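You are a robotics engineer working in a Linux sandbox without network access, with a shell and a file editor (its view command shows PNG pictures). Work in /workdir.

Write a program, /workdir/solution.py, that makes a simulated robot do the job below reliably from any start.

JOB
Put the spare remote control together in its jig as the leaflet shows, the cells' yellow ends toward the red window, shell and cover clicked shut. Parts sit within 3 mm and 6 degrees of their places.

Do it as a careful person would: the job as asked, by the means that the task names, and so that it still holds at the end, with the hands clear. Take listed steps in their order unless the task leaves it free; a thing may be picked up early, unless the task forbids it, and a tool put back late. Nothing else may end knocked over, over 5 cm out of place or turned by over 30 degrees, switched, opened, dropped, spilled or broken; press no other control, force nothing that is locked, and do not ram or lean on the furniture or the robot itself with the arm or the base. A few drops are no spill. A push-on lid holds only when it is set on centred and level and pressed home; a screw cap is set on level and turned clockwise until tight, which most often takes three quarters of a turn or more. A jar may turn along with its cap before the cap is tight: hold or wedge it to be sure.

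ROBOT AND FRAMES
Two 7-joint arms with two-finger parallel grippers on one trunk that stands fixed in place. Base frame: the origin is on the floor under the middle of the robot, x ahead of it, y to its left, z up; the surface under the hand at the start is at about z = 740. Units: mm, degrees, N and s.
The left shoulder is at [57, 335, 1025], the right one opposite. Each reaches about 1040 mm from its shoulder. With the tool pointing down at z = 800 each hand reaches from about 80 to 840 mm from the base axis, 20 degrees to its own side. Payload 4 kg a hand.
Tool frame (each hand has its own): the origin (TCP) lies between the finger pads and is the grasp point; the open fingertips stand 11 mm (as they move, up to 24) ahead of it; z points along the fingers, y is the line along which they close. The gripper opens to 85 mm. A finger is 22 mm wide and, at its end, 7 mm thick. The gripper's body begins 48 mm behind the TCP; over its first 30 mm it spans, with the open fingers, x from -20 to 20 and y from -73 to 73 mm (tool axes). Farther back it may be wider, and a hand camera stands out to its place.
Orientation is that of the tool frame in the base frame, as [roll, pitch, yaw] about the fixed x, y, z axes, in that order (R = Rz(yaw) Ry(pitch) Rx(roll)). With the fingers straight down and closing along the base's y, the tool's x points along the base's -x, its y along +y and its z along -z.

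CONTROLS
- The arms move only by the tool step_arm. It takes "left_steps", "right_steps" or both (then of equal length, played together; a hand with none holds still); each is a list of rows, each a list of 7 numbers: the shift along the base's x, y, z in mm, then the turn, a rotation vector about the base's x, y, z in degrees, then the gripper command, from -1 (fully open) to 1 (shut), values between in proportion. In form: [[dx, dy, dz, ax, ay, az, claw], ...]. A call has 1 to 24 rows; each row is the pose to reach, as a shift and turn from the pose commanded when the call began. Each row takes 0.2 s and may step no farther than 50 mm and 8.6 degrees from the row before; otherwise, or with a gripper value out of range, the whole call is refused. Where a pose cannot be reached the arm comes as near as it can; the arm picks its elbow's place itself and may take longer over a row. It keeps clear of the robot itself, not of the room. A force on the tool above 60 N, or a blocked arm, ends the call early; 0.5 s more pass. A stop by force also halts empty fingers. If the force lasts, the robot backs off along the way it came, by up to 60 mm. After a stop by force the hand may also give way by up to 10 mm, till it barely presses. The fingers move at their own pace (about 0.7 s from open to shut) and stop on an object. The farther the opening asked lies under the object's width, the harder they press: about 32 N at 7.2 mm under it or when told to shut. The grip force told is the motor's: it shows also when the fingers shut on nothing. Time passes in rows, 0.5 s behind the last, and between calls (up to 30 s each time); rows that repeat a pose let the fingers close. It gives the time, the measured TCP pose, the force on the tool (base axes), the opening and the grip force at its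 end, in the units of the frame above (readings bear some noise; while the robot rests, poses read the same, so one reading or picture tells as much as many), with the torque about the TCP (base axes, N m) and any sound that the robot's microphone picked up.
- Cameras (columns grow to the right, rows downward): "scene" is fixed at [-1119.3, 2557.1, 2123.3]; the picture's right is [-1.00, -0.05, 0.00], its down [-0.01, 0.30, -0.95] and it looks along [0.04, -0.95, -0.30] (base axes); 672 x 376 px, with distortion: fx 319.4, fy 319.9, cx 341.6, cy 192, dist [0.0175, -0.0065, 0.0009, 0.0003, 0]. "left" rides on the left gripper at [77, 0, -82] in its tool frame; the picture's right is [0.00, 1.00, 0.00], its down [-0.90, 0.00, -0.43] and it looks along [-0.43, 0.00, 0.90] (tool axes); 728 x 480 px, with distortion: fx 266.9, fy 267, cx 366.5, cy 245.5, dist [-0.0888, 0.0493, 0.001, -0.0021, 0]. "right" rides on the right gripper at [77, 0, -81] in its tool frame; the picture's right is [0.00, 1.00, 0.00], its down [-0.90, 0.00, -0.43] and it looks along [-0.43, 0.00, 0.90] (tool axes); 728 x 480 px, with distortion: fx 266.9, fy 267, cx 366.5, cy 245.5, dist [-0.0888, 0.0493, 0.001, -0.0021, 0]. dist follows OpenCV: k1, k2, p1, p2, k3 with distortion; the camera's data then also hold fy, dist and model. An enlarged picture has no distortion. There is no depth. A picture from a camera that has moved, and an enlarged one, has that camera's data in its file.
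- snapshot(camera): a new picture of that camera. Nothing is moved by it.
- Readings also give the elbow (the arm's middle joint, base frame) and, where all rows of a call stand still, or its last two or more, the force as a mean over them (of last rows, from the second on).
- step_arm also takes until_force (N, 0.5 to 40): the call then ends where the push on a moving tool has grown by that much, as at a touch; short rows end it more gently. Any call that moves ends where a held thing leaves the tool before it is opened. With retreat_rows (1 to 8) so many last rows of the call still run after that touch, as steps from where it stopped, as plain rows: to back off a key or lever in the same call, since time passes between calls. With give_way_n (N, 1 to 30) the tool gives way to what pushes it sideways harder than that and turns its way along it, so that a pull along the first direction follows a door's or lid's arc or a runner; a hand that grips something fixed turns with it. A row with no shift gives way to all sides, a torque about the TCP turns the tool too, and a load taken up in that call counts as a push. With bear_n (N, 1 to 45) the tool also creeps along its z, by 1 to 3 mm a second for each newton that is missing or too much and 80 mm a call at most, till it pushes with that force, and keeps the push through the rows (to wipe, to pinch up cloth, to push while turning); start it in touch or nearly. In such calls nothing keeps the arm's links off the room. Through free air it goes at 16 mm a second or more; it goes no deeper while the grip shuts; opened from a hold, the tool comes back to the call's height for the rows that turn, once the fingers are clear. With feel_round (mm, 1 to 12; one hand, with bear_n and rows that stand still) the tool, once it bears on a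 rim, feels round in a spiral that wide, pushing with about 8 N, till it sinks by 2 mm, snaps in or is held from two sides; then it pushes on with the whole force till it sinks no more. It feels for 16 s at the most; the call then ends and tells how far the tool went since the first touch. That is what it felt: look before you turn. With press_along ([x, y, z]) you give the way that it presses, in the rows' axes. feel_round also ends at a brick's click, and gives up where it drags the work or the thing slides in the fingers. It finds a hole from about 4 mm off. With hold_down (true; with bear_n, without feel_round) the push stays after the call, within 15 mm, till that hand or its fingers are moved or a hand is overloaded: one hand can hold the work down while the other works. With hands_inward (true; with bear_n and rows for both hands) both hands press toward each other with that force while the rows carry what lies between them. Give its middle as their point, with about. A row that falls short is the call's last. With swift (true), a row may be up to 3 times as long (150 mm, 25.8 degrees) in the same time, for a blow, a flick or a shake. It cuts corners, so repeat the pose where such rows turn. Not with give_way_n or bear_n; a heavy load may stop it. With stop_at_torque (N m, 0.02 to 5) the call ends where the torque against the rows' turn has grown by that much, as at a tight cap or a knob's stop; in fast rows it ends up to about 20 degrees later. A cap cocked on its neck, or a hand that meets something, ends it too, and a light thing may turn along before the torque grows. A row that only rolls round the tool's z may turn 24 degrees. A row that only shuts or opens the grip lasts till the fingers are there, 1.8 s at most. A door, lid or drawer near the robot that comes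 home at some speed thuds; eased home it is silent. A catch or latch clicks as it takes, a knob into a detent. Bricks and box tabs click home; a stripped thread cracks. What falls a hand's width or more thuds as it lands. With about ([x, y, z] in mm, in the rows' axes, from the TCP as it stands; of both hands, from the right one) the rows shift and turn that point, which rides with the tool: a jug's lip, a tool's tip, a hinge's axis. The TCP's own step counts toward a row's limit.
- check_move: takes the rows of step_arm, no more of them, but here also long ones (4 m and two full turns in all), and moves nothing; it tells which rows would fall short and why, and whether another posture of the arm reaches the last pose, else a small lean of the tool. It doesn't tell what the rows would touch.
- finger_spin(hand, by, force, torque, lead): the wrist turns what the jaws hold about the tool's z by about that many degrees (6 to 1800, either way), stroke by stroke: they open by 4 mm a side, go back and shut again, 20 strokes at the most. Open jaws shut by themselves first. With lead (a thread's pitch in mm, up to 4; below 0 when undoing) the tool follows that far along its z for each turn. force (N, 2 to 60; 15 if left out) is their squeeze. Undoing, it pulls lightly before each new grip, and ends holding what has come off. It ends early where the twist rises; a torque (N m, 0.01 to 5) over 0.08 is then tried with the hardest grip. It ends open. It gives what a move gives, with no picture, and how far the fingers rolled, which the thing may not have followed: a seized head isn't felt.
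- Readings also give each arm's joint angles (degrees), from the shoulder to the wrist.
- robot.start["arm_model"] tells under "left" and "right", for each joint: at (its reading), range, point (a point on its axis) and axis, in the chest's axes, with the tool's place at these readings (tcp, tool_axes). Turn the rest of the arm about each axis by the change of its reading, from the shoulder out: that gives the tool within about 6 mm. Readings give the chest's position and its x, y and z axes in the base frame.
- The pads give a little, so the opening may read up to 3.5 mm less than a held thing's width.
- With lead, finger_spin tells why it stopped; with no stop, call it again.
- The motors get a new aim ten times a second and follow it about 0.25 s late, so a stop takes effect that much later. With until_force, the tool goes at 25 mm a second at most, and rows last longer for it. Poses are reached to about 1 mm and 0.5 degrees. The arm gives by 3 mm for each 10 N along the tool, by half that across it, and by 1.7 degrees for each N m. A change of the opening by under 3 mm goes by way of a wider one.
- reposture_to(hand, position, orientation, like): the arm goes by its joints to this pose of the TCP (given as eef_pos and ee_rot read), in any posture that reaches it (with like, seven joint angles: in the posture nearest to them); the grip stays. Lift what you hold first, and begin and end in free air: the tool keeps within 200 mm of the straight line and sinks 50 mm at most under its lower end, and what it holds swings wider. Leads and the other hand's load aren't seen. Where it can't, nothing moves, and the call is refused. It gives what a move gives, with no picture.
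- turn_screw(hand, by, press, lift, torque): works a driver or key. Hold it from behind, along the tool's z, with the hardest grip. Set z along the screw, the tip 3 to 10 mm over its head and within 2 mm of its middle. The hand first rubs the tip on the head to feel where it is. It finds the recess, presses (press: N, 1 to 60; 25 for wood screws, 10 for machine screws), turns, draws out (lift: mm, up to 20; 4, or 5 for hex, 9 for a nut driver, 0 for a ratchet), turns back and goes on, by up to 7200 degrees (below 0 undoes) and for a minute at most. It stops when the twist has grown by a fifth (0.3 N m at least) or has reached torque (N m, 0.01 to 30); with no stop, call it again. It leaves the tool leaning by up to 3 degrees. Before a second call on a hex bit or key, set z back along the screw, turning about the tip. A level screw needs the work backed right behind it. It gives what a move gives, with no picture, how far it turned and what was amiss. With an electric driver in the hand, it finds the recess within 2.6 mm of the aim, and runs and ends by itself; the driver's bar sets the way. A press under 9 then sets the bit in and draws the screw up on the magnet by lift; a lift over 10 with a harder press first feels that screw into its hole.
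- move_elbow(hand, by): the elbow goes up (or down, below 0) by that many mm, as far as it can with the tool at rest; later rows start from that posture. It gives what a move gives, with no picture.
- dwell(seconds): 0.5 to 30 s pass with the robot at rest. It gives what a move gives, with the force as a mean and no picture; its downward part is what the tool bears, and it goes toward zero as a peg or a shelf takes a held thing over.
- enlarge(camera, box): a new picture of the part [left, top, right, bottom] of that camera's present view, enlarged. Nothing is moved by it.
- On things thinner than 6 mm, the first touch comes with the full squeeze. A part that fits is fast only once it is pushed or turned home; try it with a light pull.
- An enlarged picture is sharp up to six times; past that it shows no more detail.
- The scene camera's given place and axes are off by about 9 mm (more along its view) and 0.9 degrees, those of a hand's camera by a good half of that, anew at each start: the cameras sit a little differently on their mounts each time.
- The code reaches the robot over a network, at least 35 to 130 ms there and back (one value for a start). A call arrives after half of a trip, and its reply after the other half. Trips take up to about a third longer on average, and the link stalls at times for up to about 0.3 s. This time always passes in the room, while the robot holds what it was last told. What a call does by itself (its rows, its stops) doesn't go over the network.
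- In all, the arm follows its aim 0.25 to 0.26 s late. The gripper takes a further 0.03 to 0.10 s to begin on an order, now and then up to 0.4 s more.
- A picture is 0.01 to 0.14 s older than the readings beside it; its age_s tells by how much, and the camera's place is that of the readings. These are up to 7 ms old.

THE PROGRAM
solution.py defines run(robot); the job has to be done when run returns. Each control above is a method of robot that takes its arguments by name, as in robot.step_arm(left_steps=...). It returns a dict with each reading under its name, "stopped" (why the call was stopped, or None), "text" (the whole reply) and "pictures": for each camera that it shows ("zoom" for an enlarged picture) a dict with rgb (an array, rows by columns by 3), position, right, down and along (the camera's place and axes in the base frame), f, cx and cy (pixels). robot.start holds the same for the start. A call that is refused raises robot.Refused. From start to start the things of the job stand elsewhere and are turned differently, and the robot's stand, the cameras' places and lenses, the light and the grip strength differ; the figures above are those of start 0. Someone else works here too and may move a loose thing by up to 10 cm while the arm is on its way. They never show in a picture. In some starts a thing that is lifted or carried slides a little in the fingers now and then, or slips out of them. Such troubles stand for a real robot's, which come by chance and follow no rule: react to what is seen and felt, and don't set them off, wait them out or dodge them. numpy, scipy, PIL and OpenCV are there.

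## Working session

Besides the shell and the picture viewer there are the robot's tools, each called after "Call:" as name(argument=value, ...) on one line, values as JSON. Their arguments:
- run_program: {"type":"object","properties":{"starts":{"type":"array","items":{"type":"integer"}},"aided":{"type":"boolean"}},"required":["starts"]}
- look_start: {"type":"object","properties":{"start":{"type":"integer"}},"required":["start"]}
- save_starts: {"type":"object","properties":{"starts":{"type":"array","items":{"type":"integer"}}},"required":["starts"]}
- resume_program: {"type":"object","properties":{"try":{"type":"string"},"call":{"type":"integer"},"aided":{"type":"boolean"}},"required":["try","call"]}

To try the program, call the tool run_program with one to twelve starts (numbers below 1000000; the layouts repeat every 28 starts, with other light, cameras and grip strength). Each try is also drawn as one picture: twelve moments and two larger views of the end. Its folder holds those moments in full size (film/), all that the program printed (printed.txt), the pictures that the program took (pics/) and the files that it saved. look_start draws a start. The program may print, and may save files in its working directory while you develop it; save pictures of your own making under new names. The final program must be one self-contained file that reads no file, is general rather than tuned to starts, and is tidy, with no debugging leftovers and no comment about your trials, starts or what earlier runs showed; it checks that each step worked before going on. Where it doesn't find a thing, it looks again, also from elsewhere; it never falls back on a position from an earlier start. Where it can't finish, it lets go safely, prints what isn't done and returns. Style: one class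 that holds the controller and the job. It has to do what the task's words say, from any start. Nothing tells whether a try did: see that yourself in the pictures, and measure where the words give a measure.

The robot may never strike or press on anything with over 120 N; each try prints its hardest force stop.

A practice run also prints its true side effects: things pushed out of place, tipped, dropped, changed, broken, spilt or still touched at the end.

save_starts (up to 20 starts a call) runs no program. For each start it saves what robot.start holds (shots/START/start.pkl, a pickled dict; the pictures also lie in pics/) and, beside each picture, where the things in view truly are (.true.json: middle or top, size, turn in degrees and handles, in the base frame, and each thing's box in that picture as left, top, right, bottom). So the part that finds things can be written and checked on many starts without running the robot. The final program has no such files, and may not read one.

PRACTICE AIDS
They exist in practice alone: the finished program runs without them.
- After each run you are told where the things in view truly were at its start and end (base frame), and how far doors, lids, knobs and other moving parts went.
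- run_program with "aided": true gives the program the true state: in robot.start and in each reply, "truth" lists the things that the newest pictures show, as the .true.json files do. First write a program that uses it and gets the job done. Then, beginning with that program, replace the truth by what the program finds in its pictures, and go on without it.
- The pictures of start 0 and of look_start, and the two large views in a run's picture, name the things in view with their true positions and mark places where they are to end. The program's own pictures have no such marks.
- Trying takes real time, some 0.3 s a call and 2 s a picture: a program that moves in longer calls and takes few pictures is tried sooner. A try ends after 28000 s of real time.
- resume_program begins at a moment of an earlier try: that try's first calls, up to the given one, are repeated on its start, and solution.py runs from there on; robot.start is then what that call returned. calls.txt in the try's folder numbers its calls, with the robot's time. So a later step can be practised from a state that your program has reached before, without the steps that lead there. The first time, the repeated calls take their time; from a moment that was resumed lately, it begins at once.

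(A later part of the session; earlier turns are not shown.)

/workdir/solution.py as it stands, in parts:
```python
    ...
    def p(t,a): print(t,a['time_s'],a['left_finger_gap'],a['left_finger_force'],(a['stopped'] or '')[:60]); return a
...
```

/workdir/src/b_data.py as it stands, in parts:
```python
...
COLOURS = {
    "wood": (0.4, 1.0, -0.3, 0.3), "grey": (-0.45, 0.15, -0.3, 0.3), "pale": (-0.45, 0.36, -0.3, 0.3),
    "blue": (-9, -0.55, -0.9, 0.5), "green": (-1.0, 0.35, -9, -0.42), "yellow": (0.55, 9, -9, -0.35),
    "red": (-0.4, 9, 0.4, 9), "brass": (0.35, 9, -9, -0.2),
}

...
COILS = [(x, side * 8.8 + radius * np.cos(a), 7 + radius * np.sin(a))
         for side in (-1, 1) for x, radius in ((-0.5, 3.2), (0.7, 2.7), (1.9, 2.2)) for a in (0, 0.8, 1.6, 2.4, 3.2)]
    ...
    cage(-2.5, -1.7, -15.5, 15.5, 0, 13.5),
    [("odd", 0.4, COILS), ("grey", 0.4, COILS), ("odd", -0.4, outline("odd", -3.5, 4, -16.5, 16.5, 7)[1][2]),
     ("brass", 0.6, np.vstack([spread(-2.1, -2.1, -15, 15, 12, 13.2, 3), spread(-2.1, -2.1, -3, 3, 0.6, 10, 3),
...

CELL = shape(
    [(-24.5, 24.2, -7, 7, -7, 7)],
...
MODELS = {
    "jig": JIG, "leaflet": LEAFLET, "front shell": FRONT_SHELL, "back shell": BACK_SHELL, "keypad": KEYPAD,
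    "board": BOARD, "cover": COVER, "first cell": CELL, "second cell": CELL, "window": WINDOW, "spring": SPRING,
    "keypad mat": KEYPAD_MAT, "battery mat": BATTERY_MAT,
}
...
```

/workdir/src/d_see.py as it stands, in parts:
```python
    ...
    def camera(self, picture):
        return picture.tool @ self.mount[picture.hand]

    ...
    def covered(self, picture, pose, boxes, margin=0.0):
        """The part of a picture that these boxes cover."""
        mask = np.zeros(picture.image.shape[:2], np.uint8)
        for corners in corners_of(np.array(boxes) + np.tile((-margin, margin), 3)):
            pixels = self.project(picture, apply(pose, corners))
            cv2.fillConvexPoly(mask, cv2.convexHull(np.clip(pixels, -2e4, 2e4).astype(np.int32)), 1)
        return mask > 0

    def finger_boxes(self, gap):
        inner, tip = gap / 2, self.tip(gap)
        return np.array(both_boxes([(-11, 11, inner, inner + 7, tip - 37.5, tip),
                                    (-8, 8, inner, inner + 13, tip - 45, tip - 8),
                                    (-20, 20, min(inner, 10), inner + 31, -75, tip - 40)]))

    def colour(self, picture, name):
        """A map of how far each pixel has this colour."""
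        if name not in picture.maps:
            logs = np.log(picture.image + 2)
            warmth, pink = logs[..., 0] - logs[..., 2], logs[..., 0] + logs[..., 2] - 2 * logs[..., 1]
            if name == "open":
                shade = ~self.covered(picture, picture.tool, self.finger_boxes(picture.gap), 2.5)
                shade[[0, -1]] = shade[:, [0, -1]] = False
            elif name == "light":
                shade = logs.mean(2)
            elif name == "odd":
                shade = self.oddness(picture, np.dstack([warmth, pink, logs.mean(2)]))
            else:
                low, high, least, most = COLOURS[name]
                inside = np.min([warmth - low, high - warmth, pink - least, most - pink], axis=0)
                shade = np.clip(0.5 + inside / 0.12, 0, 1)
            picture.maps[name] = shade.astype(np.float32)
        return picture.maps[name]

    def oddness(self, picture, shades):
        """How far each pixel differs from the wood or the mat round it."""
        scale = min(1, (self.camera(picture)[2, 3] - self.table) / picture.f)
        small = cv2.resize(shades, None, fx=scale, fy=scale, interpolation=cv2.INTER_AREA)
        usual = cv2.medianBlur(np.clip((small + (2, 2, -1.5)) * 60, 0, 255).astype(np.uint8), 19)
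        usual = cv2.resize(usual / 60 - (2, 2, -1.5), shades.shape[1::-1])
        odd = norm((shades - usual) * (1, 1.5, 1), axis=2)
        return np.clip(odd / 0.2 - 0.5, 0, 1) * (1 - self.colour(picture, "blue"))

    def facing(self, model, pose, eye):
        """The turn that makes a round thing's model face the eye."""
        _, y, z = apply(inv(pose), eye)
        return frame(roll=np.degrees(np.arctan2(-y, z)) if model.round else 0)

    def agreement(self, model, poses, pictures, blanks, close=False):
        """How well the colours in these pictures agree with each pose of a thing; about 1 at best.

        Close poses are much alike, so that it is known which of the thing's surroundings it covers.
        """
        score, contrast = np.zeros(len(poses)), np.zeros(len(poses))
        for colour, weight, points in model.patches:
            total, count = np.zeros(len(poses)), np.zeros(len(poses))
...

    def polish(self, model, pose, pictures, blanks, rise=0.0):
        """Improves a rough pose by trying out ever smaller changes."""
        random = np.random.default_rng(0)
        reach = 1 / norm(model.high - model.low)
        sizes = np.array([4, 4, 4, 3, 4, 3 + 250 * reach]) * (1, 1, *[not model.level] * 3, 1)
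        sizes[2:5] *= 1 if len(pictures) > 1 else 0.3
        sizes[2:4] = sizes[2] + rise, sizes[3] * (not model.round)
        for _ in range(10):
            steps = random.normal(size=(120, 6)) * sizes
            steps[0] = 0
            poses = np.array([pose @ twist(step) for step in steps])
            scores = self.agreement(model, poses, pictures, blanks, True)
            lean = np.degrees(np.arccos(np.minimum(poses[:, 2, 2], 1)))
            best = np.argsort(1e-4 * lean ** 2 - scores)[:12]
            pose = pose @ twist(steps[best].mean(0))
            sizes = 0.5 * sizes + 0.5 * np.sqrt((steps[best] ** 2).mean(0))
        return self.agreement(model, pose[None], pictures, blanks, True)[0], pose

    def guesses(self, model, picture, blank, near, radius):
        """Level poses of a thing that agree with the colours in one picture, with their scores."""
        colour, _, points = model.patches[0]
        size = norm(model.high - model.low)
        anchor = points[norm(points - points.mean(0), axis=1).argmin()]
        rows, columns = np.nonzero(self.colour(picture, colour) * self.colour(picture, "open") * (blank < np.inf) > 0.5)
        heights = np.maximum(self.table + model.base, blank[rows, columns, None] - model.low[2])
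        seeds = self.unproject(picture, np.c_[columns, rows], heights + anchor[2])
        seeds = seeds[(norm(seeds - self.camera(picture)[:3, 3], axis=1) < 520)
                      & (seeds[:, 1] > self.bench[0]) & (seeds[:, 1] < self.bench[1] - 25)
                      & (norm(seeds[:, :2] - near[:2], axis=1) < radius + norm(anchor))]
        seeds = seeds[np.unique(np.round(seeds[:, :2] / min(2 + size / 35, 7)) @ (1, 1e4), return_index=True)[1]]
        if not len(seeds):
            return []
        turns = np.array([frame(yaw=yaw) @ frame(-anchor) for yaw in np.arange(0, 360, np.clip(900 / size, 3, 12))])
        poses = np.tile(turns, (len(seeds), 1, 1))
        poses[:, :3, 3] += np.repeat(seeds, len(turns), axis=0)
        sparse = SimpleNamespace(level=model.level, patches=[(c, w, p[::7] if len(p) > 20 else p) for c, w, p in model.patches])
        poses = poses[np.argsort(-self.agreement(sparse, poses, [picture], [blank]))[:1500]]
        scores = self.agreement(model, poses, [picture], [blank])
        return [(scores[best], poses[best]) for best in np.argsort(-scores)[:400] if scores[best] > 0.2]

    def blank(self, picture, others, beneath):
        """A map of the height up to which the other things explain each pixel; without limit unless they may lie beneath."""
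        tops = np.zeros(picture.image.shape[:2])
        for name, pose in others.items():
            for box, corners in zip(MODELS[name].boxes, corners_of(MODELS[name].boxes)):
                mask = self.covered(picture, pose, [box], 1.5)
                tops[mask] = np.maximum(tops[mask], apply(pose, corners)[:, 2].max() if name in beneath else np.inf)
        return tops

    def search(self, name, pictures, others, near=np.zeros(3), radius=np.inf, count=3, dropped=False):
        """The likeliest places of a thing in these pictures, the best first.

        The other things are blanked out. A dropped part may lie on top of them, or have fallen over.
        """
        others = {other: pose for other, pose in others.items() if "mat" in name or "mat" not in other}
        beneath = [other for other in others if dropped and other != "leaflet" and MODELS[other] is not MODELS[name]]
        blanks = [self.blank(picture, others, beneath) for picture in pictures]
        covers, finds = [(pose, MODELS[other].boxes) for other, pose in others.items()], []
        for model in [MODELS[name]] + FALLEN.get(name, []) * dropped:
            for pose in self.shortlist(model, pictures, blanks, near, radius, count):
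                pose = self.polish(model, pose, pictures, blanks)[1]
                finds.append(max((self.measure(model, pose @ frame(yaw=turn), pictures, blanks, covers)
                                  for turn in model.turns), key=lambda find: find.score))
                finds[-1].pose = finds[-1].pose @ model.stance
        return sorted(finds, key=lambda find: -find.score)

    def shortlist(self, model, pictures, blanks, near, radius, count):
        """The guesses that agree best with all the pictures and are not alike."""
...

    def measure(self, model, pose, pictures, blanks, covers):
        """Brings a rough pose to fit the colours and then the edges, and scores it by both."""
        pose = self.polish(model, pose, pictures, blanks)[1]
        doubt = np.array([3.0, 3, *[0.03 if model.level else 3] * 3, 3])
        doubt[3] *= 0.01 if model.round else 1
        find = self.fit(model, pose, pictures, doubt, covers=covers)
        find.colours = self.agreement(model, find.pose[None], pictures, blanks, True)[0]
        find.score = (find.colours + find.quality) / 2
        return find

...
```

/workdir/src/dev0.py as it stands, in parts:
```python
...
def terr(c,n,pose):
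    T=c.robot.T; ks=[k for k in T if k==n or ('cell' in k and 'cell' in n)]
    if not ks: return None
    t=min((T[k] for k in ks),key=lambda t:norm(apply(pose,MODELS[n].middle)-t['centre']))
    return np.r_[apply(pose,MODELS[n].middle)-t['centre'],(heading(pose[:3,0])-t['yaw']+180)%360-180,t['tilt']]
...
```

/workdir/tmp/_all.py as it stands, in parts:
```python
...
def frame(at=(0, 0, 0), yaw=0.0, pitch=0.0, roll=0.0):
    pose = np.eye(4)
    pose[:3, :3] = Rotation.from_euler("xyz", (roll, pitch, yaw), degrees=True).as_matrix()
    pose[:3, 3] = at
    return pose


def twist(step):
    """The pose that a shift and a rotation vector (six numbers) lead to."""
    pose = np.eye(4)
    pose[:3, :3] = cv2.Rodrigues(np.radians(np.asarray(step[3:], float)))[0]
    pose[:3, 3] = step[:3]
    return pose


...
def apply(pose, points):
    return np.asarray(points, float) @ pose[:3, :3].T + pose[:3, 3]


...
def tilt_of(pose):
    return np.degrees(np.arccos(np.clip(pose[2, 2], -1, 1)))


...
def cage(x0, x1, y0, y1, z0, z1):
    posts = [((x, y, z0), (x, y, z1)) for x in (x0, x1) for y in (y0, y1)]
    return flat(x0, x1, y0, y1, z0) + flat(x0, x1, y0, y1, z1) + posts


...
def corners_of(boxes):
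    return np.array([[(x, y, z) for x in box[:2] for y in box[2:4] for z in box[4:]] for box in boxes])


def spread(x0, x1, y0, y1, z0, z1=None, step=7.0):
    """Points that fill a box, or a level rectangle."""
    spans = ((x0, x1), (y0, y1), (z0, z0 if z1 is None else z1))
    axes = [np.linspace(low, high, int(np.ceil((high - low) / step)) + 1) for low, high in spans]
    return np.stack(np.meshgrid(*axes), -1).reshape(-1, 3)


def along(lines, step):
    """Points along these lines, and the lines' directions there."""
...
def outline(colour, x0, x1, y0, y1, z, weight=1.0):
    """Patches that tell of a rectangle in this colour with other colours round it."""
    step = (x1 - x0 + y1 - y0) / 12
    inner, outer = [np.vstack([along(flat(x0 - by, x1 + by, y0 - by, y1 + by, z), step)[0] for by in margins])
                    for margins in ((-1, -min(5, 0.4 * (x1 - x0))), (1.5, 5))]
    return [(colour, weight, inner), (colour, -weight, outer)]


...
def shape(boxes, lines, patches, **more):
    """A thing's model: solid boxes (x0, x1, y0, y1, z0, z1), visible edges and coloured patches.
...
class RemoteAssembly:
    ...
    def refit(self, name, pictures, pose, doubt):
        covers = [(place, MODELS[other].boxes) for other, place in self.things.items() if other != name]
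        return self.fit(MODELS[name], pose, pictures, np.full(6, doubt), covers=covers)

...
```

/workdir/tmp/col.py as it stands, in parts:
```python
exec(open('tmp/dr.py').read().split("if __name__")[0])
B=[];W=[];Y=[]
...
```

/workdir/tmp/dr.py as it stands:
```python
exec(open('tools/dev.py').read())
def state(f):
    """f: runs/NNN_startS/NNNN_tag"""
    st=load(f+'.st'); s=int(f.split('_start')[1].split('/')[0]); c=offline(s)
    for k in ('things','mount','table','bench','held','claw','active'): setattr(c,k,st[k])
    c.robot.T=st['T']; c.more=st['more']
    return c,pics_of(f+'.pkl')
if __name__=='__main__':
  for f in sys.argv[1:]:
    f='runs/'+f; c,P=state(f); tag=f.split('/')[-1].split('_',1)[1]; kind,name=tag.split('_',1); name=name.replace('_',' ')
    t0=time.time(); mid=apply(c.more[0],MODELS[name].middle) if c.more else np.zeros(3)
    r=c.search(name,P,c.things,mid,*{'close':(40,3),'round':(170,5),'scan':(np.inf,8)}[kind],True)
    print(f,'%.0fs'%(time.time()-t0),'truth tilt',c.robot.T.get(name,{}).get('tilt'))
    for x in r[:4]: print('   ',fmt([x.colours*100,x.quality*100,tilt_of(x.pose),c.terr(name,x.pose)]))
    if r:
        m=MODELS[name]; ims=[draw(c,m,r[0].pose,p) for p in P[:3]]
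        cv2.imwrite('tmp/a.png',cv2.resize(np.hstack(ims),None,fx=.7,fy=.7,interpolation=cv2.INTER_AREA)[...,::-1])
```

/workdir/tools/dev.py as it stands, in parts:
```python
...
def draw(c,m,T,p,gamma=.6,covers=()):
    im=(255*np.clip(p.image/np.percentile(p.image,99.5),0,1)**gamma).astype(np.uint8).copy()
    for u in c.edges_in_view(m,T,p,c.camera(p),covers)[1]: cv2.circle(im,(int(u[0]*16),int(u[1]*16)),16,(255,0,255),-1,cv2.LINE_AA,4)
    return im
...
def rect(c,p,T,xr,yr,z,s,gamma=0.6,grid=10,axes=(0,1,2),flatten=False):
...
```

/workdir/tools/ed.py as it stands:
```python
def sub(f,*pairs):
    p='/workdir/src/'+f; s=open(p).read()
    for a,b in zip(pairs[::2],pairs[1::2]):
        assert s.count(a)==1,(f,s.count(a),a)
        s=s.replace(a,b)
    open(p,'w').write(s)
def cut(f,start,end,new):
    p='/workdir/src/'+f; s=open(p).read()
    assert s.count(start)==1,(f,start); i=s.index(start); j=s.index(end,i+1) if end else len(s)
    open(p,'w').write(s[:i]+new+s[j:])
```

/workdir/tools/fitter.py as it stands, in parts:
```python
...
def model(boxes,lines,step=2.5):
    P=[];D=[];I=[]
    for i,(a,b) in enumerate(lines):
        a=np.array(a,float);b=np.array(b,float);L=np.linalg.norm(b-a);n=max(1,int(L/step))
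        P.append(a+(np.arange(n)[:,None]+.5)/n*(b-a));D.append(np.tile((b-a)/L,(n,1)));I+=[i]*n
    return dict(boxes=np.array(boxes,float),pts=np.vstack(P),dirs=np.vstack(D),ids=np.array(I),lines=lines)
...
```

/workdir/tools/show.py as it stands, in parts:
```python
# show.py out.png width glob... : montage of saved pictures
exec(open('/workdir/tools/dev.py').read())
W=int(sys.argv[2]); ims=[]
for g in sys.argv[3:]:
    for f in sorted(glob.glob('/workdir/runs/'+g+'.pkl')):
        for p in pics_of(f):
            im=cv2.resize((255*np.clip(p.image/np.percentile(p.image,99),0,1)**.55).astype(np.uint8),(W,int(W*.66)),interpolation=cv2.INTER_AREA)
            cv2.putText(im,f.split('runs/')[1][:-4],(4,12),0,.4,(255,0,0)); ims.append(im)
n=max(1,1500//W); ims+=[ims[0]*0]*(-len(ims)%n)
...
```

View /workdir/tmp/a.png

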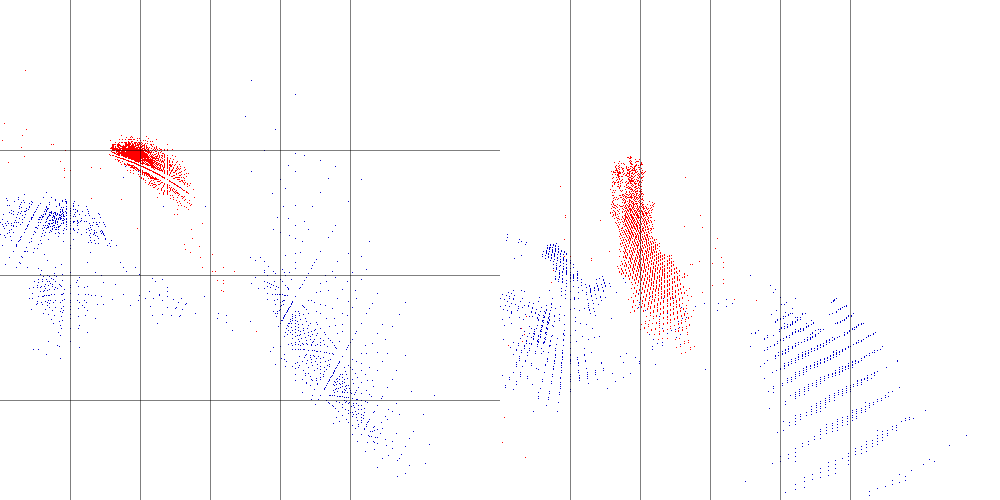

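```bash
cd /workdir; export OMP_NUM_THREADS=1; cp -r src tmp/src_025; cat > tmp/bm.py <<'EOF'
# benchmark of search on saved sets: bm.py [name filter] [kinds] [runs glob]
exec(open('tmp/dr.py').read().split("if __name__")[0])
cv2.setNumThreads(1)
def terr2(c,name,pose):
    e=terr(c,name,pose)
    if e is None: return None
    tt=e[4]; 
    if 'cell' in name: ok=norm(e[:3])<5 and abs(e[3])<12
    elif tt>50: ok=norm(e[:3])<4.5 and abs(tilt_of(pose)-tt)<12
    else:
        dy=(e[3]+90)%180-90 if name in('window','cover') else e[3]
        ok=norm(e[:3])<4 and abs(dy)<6 and abs(tilt_of(pose)-tt)<7
    return ok,e
def one(f):
    c,P=state(f); kind,name=f.split('/')[-1].split('_',1)[1].split('_',1); name=name.replace('_',' ')
    c.things.pop(name,None)
    if name not in c.robot.T: return None
    mid=apply(c.more[0],MODELS[name].middle) if c.more else np.zeros(3)
    first=sorted(glob.glob(f.rsplit('/',1)[0]+'/*_close_'+name.replace(' ','_')+'.pkl'))[0][:-4]==f
    rad,cnt={'close':(25 if first else 40,3),'round':(170,5),'scan':(np.inf,8)}[kind]
    ts=[t for k,t in c.robot.T.items() if k==name or ('cell' in k and 'cell' in name)]
    d=min(norm((t['centre']-mid)[:2]) for t in ts) if kind!='scan' else 0
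    t0=time.time(); r=c.search(name,P,c.things,mid,rad,cnt,not first); t0=time.time()-t0
    R=[(x,*terr2(c,name,x.pose)) for x in r]
    true=[x for x,ok,e in R if ok]; false=[(x,e) for x,ok,e in R if not ok]
    s=lambda x:'%.2f(%.2f/%.2f)'%(x.score,x.colours,x.quality)
    inside=d<rad
    status='ok  ' if R and R[0][1] else 'RANK' if true else 'MISS' if inside else 'out '
    return dict(status=status,name=name,kind=kind,true=true[0].score if true else None,false=false[0][0].score if false else None,
      tq=(true[0].colours,true[0].quality) if true else None,
      line=f"{status} {f[5:]:38s} d{d:4.0f} tilt{c.robot.T[name]['tilt']:3.0f} {t0:3.0f}s T {s(true[0]) if true else '-':16s} F {s(false[0][0])+' '+fmt(false[0][1][:4].round())+' t%.0f'%tilt_of(false[0][0].pose) if false else '-'}")
from multiprocessing import Pool
if __name__=='__main__':
    a=sys.argv[1:]+['*','close,round','0[2-9]?','bad'][len(sys.argv)-1:]
    fs=[f[:-4] for n in a[0].split(',') for k in a[1].split(',') for f in sorted(glob.glob(f'runs/{a[2]}_start*/*_{k}_*{n}.pkl')) if os.path.exists(f[:-4]+'.st')]
    fs=[f for f in fs if not(f.startswith('runs/020') and 'scan' in f and int(f.split('/')[2][:4])%100>65)]
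    out=[]
    with Pool(2) as p:
        for o in p.imap(one,fs):
            if o:
                out.append(o)
                if a[3]=='all' or o['status'] in('RANK','MISS') or (o['true'] and o['false'] and o['true']-o['false']<.05) or (o['status']=='out ' and (o['false'] or 0)>.6 and o['kind']=='close'): print(o['line'],flush=True)
    for n in dict.fromkeys(o['name'] for o in out):
        O=[o for o in out if o['name']==n]; T=sorted(o['true'] for o in O if o['true'] and o['kind']=='close'); F=sorted(o['false'] for o in O if o['false'] and not o['true'] and o['kind']=='close')
        print(n,{k:sum(o['status']==k for o in O) for k in('ok  ','RANK','MISS','out ')},'true min',np.round(T[:4],2),'false max',np.round(F[-4:],2))
EOF
python3 - <<'EOF'
exec(open('tools/ed.py').read())
cut('d_see.py','    def colour(self, picture, name):','    def facing(','''    def colour(self, picture, name):
        """A map of how far each pixel has this colour."""
        if name not in picture.maps:
            logs = np.log(picture.image + 2)
            warmth, pink = logs[..., 0] - logs[..., 2], logs[..., 0] + logs[..., 2] - 2 * logs[..., 1]
            if name == "open":
                shade = ~self.covered(picture, picture.tool, self.finger_boxes(picture.gap), 2.5)
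                shade[[0, -1]] = shade[:, [0, -1]] = False
            elif name == "light":
                shade = logs.mean(2)
            elif name == "odd":
                odd = norm(self.against_ground(picture, warmth, pink, logs.mean(2) - 3.5) * (1, 1.5, 1), axis=2)
                shade = np.clip(odd / 0.2 - 0.5, 0, 1) * (1 - self.colour(picture, "blue"))
            elif name == "brass":    # it mirrors the ground, and only adds its own tint
                tint = self.against_ground(picture, warmth, pink) @ (1, -1)
                shade = np.clip(np.minimum(tint / 0.5 - 0.3, -pink / 0.1 - 1.2), 0, 1)
            else:
                low, high, least, most = COLOURS[name]
                inside = np.min([warmth - low, high - warmth, pink - least, most - pink], axis=0)
                shade = np.clip(0.5 + inside / 0.12, 0, 1)
            picture.maps[name] = shade.astype(np.float32)
        return picture.maps[name]

    def pixel_size(self, picture):
        return (self.camera(picture)[2, 3] - self.table) / picture.f

    def against_ground(self, picture, *shades):
        """How far these maps differ from the wood or the mat round each pixel."""
        scale, differences = min(1, self.pixel_size(picture)), []
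        for shade in shades:
            small = cv2.resize(shade, None, fx=scale, fy=scale, interpolation=cv2.INTER_AREA)
            usual = cv2.medianBlur(np.clip((small + 2) * 60, 0, 255).astype(np.uint8), 35)
            differences.append(shade - cv2.resize(usual / 60 - 2, shade.shape[::-1]))
        return np.dstack(differences)

    def edge_map(self, picture, blur):
        """A map of a picture's edges, blurred by so many mm. Each is a complex number of twice its direction."""
        if blur not in picture.maps:
            level = cv2.blur(picture.image.mean(2), (7, 7))[..., None] + 25
            across, down = [cv2.Sobel(picture.image, cv2.CV_32F, *way) / (4 * level) for way in ((1, 0), (0, 1))]
            edges = ((across + 1j * down) ** 2).sum(2) + 1e-9
            thin = cv2.Canny(np.int16(1000 * across), np.int16(1000 * down), 20, 30, L2gradient=True) > 0
            edges *= thin * np.clip((abs(edges) ** 0.5 - 0.03) / 0.1, 0, 1) / abs(edges)
            width = max(1, blur / self.pixel_size(picture))
            picture.maps[blur] = cv2.GaussianBlur(np.dstack([edges.real, edges.imag]), (0, 0), width) @ (1, 1j) * 2.5 * width
        return picture.maps[blur]

''')
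cut('d_see.py','    def polish(','    def polish(' if False else '        random = np.random.default_rng(0)','''    def edge_agreement(self, model, poses, pictures, blanks, blur, count=120):
        """The share of a thing's edges that these pictures show, for each pose."""
        every, total, seen = len(model.points) // count + 1, 0, 0
        for picture, blank in zip(pictures, blanks):
            local = inv(self.camera(picture)) @ poses
            points, ways = [each[::every] @ local[:, :3, :3].transpose(0, 2, 1) for each in (model.points, model.ways)]
            points += local[:, None, :3, 3]
            rays = points[..., :2] / np.maximum(points[..., 2:], 5)
            ways = (ways[..., :2] - rays * ways[..., 2:]) @ (1, 1j) + 1e-9
            limit = np.array(blank.shape[::-1]) - 1
            x, y = np.clip(rays * picture.f + picture.centre + 0.5, 0, limit).astype(int).transpose(2, 0, 1)
            match = np.clip(-(self.edge_map(picture, blur)[y, x] * ways.conj() / ways).real, -0.2, 0.9)
            shown = self.colour(picture, "open")[y, x]
            total, seen = total + (match * shown * (blank[y, x] < np.inf)).sum(1), seen + shown.sum(1)
        return total / np.maximum(seen, 0.8 * len(model.points[::every]))

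    def polish(self, model, pose, pictures, blanks, rise=0.0):
        """Improves a rough pose by trying out ever smaller changes."""
''')
cut('d_see.py','        sparse = SimpleNamespace(','    def blank(','''        for keep, count in ((1500, 25), (400, 100)):
            scores = self.likeness(model, poses, [picture], [blank], 3.0, count)
            poses = poses[np.argsort(-scores)[:min(keep, (scores > 0.2).sum())]]
        return list(poses)

    def likeness(self, model, poses, pictures, blanks, blur, count):
        """How well colours and edges agree with each pose, going by about so many points."""
        patches = [(colour, weight, points[::len(points) // count + 1]) for colour, weight, points in model.patches]
        sparse = SimpleNamespace(level=model.level, patches=patches)
        return np.concatenate([self.agreement(sparse, some, pictures, blanks) / 2
                               + self.edge_agreement(model, some, pictures, blanks, blur, 2 * count)
                               for some in np.split(poses, range(2000, len(poses), 2000))])

    def height_map(self, others):
        """The height of these things over the bench, mm by mm; x begins at 0 and y at -1000."""
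        heights = np.full((2000, 1500), self.table, np.float32)
        tops = [apply(pose, corners[1::2])[[0, 1, 3, 2]]
                for name, pose in others.items() for corners in corners_of(MODELS[name].boxes)]
        for top in sorted(tops, key=lambda top: top[:, 2].mean()):
            cv2.fillConvexPoly(heights, np.int32(top[:, :2] + (0.5, 1000.5)), top[:, 2].mean())
        return heights

    def rested(self, model, poses, heights, random):
        """These poses, each tipped about the thing's middle in the way, out of a few, that lets it lie lowest."""
        underside = spread(*np.c_[model.low, model.high].ravel()[:5], step=8) - model.middle
        tips = random.normal(size=(len(poses), 8, 3)) * (20, 20 * min(1, 70 / np.ptp(underside[:, 0])), 0)
        tips *= random.random((len(poses), 8, 1))
        turns = poses[:, None, :3, :3] @ Rotation.from_rotvec(tips.reshape(-1, 3), True).as_matrix().reshape(-1, 8, 3, 3)
        middles = poses[:, :3] @ np.r_[model.middle, 1]
        points = underside @ turns.transpose(0, 1, 3, 2)
        x, y = np.clip(points[..., :2] + middles[:, None, None, :2] + (0, 1000), 0, (1499, 1999)).astype(int).T
        needed = (heights[y, x].T - points[..., 2]).max(2)
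        rested = poses.copy()
        rested[:, :3, :3] = turns[np.arange(len(poses)), needed.argmin(1)]
        rested[:, :3, 3] = np.c_[middles[:, :2], needed.min(1)] - rested[:, :3, :3] @ model.middle
        return rested

    def climb(self, model, poses, pictures, blanks, count, tipping):
        """Lets each pose take the best of some random steps, again and again, while the worse ones drop out."""
        random = np.random.default_rng(0)
        swing = np.degrees(2 / (model.high - model.low + 15)[[1, 0, 0]]).clip(0, 4)
        sizes = np.r_[1, 1, not model.level, swing * (tipping * (not model.round), tipping, 1)]
        apart = np.clip(norm(model.high - model.low) / 12, 6, 15)
        for size, keep in ((0, 300), (4, 200), (4, 150), (3, 100), (3, 60), (3, 40), (2, 30), (2, 20), (1.5, 15), (1, count), (1, count)):
            steps = random.normal(size=(len(poses), 2500 // len(poses) + 1, 6)) * sizes * size
            steps *= random.random(steps.shape) < 0.6
            steps[:, 0] = 0
            trials = np.tile(np.eye(4), steps.shape[:2] + (1, 1))
            trials[..., :3, :3].flat = Rotation.from_rotvec(steps[..., 3:].reshape(-1, 3), True).as_matrix()
            trials[..., :3, 3] = steps[..., :3]
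            trials = poses[:, None] @ trials
            scores = self.likeness(model, trials.reshape(-1, 4, 4), pictures, blanks, 3.0 if size > 2 or not size else 1.5, 50)
            scores = scores.reshape(len(poses), -1)
            poses = trials[np.arange(len(poses)), scores.argmax(1)][np.argsort(-scores.max(1))]
            ends = model.corners[[0, -1]] @ poses[:, :3, :3].transpose(0, 2, 1) + poses[:, None, :3, 3]
            chosen = []
            for index, end in enumerate(ends):
                if len(chosen) < max(keep, count) and (abs(ends[chosen] - end).max((1, 2)) > apart * (1 - keep / 400)).all():
                    chosen.append(index)
            poses = poses[chosen]
        return poses

''')
cut('d_see.py','            for pose in self.shortlist(','    def measure(','''            poses = np.array([guess for picture, blank in zip(pictures, blanks)
                              for guess in self.guesses(model, picture, blank, near, radius)])
            if not len(poses):
                continue
            if dropped:
                heights, random = self.height_map(others), np.random.default_rng(0)
                poses = np.vstack([poses] + [self.rested(model, poses, heights, random) for _ in range(3)])
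            for pose in self.climb(model, poses, pictures, blanks, count, 0 if model.level else 1 if dropped else 0.4):
                finds.append(max((self.measure(model, pose @ frame(yaw=turn), pictures, blanks, covers)
                                  for turn in model.turns), key=lambda find: find.score))
                finds[-1].pose = finds[-1].pose @ model.stance
        return sorted(finds, key=lambda find: -find.score)

''')
cut('d_see.py','        pose = self.polish(model, pose, pictures, blanks)[1]\n        doubt','        doubt = np','')
cut('b_data.py','    [("odd", 0.4, COILS)','CELL = shape','''    [("brass", 1, spread(-2.1, -2.1, -15, 15, 0.6, 13.2, 3)),
     ("brass", -1, along(cage(-4, 0, -17, 17, -1.5, 15), 2)[0]),
     ("odd", 0.4, COILS), ("odd", -0.3, np.array(COILS) * (-1, 1, 1) - (4.2, 0, 0)),
     ("odd", -0.5, outline("odd", -5, 4, -17, 17, 7)[1][2])])

''')
sub('b_data.py',' "brass": (0.35, 9, -9, -0.2),\n','\n')
EOF
time python3 tmp/bm.py front_shell,back_shell,cover close,round 025
```

```text
out  025_start36/0084_close_front_shell     d  71 tilt  0   4s T -                F 0.91(1.01/0.81) [0.0 6.0 -0.0 -179.0] t0
out  025_start40/0121_close_front_shell     d  78 tilt  7   4s T -                F 1.00(1.21/0.79) [-0.0 7.0 -0.0 -180.0] t7
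out  025_start41/0087_close_front_shell     d  74 tilt 31   4s T -                F 0.83(1.09/0.57) [2.0 -12.0 -0.0 180.0] t31
out  025_start41/0103_close_front_shell     d  78 tilt 31   4s T -                F 0.82(1.08/0.57) [2.0 -12.0 -0.0 180.0] t31
out  025_start41/0111_close_front_shell     d 100 tilt 31   4s T -                F 0.78(1.08/0.47) [3.0 -30.0 -0.0 180.0] t32
out  025_start41/0119_close_front_shell     d  77 tilt 31   4s T -                F 0.87(1.14/0.59) [0.0 6.0 -0.0 180.0] t31
out  025_start42/0109_close_front_shell     d 119 tilt 31   4s T -                F 0.77(1.12/0.41) [1.0 -47.0 -3.0 180.0] t23
out  025_start42/0134_close_front_shell     d  74 tilt 31   5s T -                F 0.80(1.16/0.45) [-1.0 -10.0 -3.0 180.0] t23
MISS 025_start42/0097_round_front_shell     d  68 tilt 31   6s T -                F 0.83(1.02/0.64) [-2.0 1.0 -4.0 0.0] t22
out  025_start38/0613_close_cover           d  40 tilt 39   3s T -                F 0.68(0.97/0.40) [37.0 -69.0 13.0 103.0] t3
out  025_start38/0630_close_cover           d  76 tilt 39   3s T -                F 0.66(0.95/0.38) [36.0 -105.0 11.0 -77.0] t2
out  025_start38/0639_close_cover           d  76 tilt 39   3s T -                F 0.73(0.96/0.50) [35.0 -103.0 13.0 -168.0] t6
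out  025_start38/0648_close_cover           d  61 tilt 39   3s T -                F 0.79(0.98/0.59) [35.0 -119.0 13.0 -166.0] t8
out  025_start38/0657_close_cover           d  76 tilt 39   2s T -                F 0.72(0.92/0.53) [35.0 -104.0 12.0 -168.0] t6
out  025_start38/0677_close_cover           d  69 tilt 39   3s T -                F 0.79(0.95/0.63) [36.0 -69.0 11.0 -167.0] t1
MISS 025_start38/0621_round_cover           d  40 tilt 39   3s T -                F 0.74(0.89/0.59) [46.0 -59.0 10.0 13.0] t2
front shell {'ok  ': 38, 'RANK': 0, 'MISS': 1, 'out ': 8} true min [0.86 0.91 0.93 0.93] false max [0.83 0.87 0.91 1.  ]
back shell {'ok  ': 15, 'RANK': 0, 'MISS': 0, 'out ': 3} true min [0.68 0.7  0.72 0.72] false max [0.51 0.54 0.56]
cover {'ok  ': 4, 'RANK': 0, 'MISS': 1, 'out ': 7} true min [0.79 0.87 0.88 0.97] false max [0.72 0.73 0.79 0.79]
real	2m27.561s
user	4m45.814s
sys	0m3.172s
```

```bash
cd /workdir; python3 tools/show.py tmp/a.png 500 '025_start38/0621*' '025_start42/0097*' '025_start39/0328*'
```

```text
(no output)
```

View /workdir/tmp/a.png

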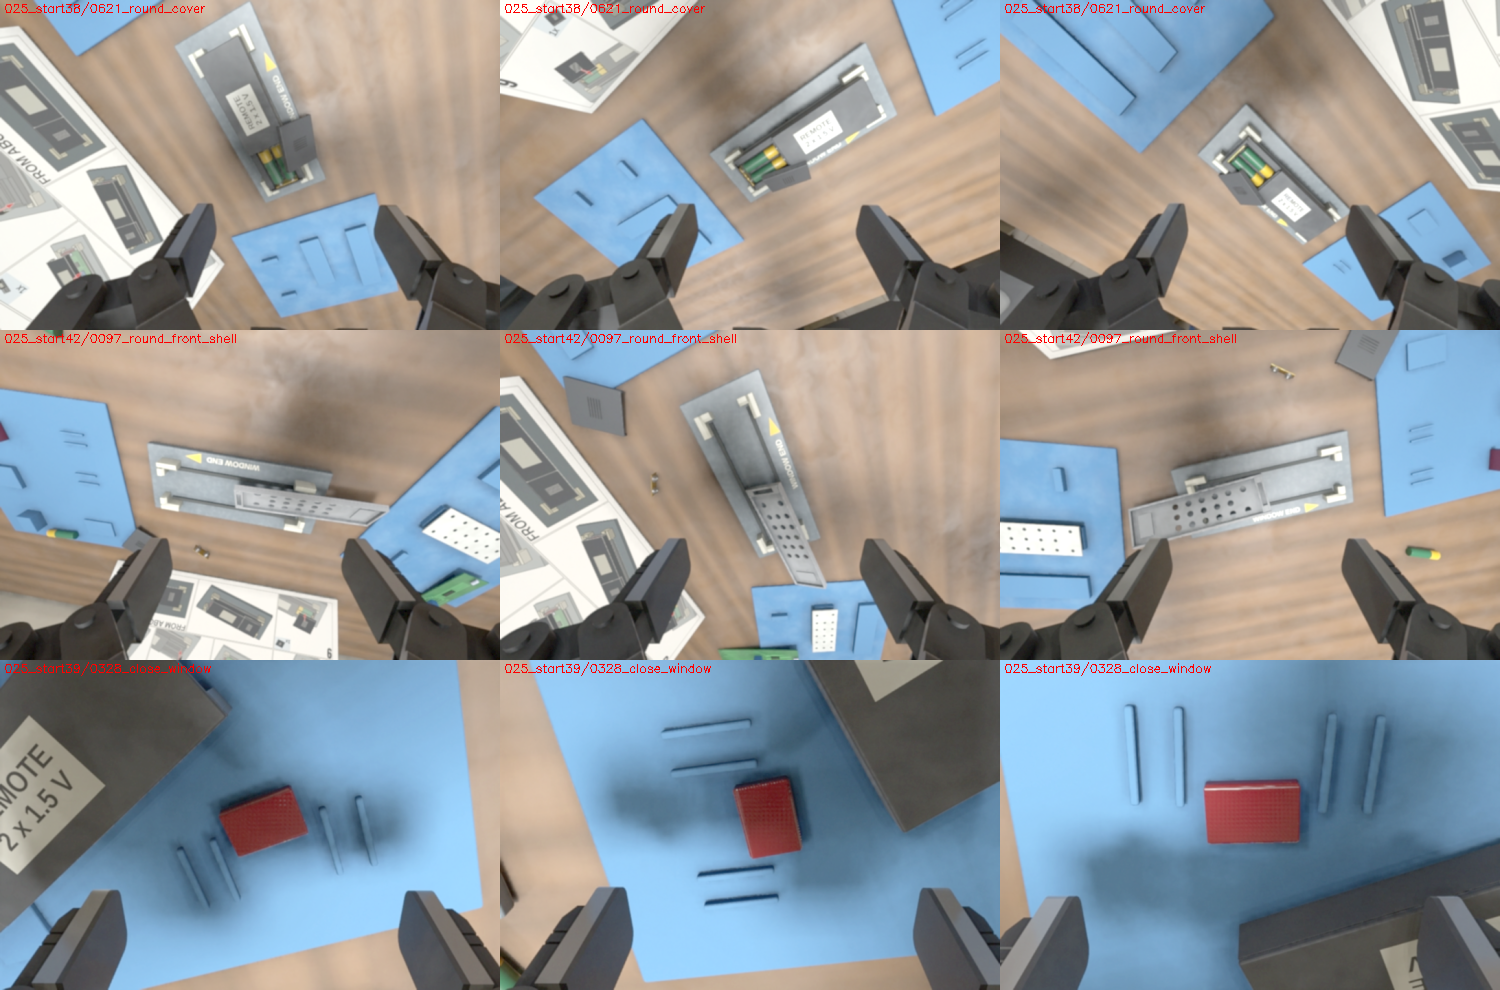

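```bash
cd /workdir; export OMP_NUM_THREADS=1; cat > tmp/a.py <<'EOF'
exec(open('tmp/dr.py').read().split("if __name__")[0])
def truefit(c,P,name):
    t=c.robot.T[name]; m=MODELS[name]; out=[]
    for a in range(0,360,30):
        for dy in (-15,0,15) if t['tilt']<50 else range(0,360,20):
            Q=frame(t['centre'])@twist(np.r_[0,0,0,t['tilt']*np.cos(np.radians(a)),t['tilt']*np.sin(np.radians(a)),0])@frame(yaw=t['yaw']+dy)@frame(-m.middle)
            out.append(c.refit(name,P,Q,2))
    return max(out,key=lambda f:f.quality)
ims=[]
for f in ('025_start38/0621_round_cover','025_start38/0613_close_cover'):
    c,P=state('runs/'+f); c.things.pop('cover',None); r=truefit(c,P,'cover'); 
    o={k:v for k,v in c.things.items() if 'mat' not in k}; B=[c.blank(p,o,[k for k in o if k!='leaflet']) for p in P]
    print(r.quality,tilt_of(r.pose),c.terr('cover',r.pose),c.agreement(COVER,r.pose[None],P,B,True),[c.edge_agreement(COVER,r.pose[None],P,B,b) for b in (3.,1.5)])
ims=[cv2.resize(draw(c,COVER,r.pose,p),(500,330)) for p in P]
c,P=state('runs/025_start38/0586_close_cover'); r=c.search('cover',P,c.things,apply(c.more[0],COVER.middle),25)[0]
ims2=[cv2.resize(rect(c,p,r.pose,(-35,35),(-28,28),7,7,gamma=.5),(500,400)) for p in P]
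cv2.imwrite('tmp/a.png',np.vstack([np.hstack(ims),np.hstack(ims2)])[...,::-1])
EOF
python3 tmp/a.py
```

```text
0.90176916 38.93424916973208 [-0.11 -0.52  0.36 -0.24 39.  ] [0.97] [array([0.59]), array([0.59])]
0.8026609 39.165353985610444 [-0.52 -0.12 -0.14 -0.09 39.  ] [0.99] [array([0.59]), array([0.64])]
```

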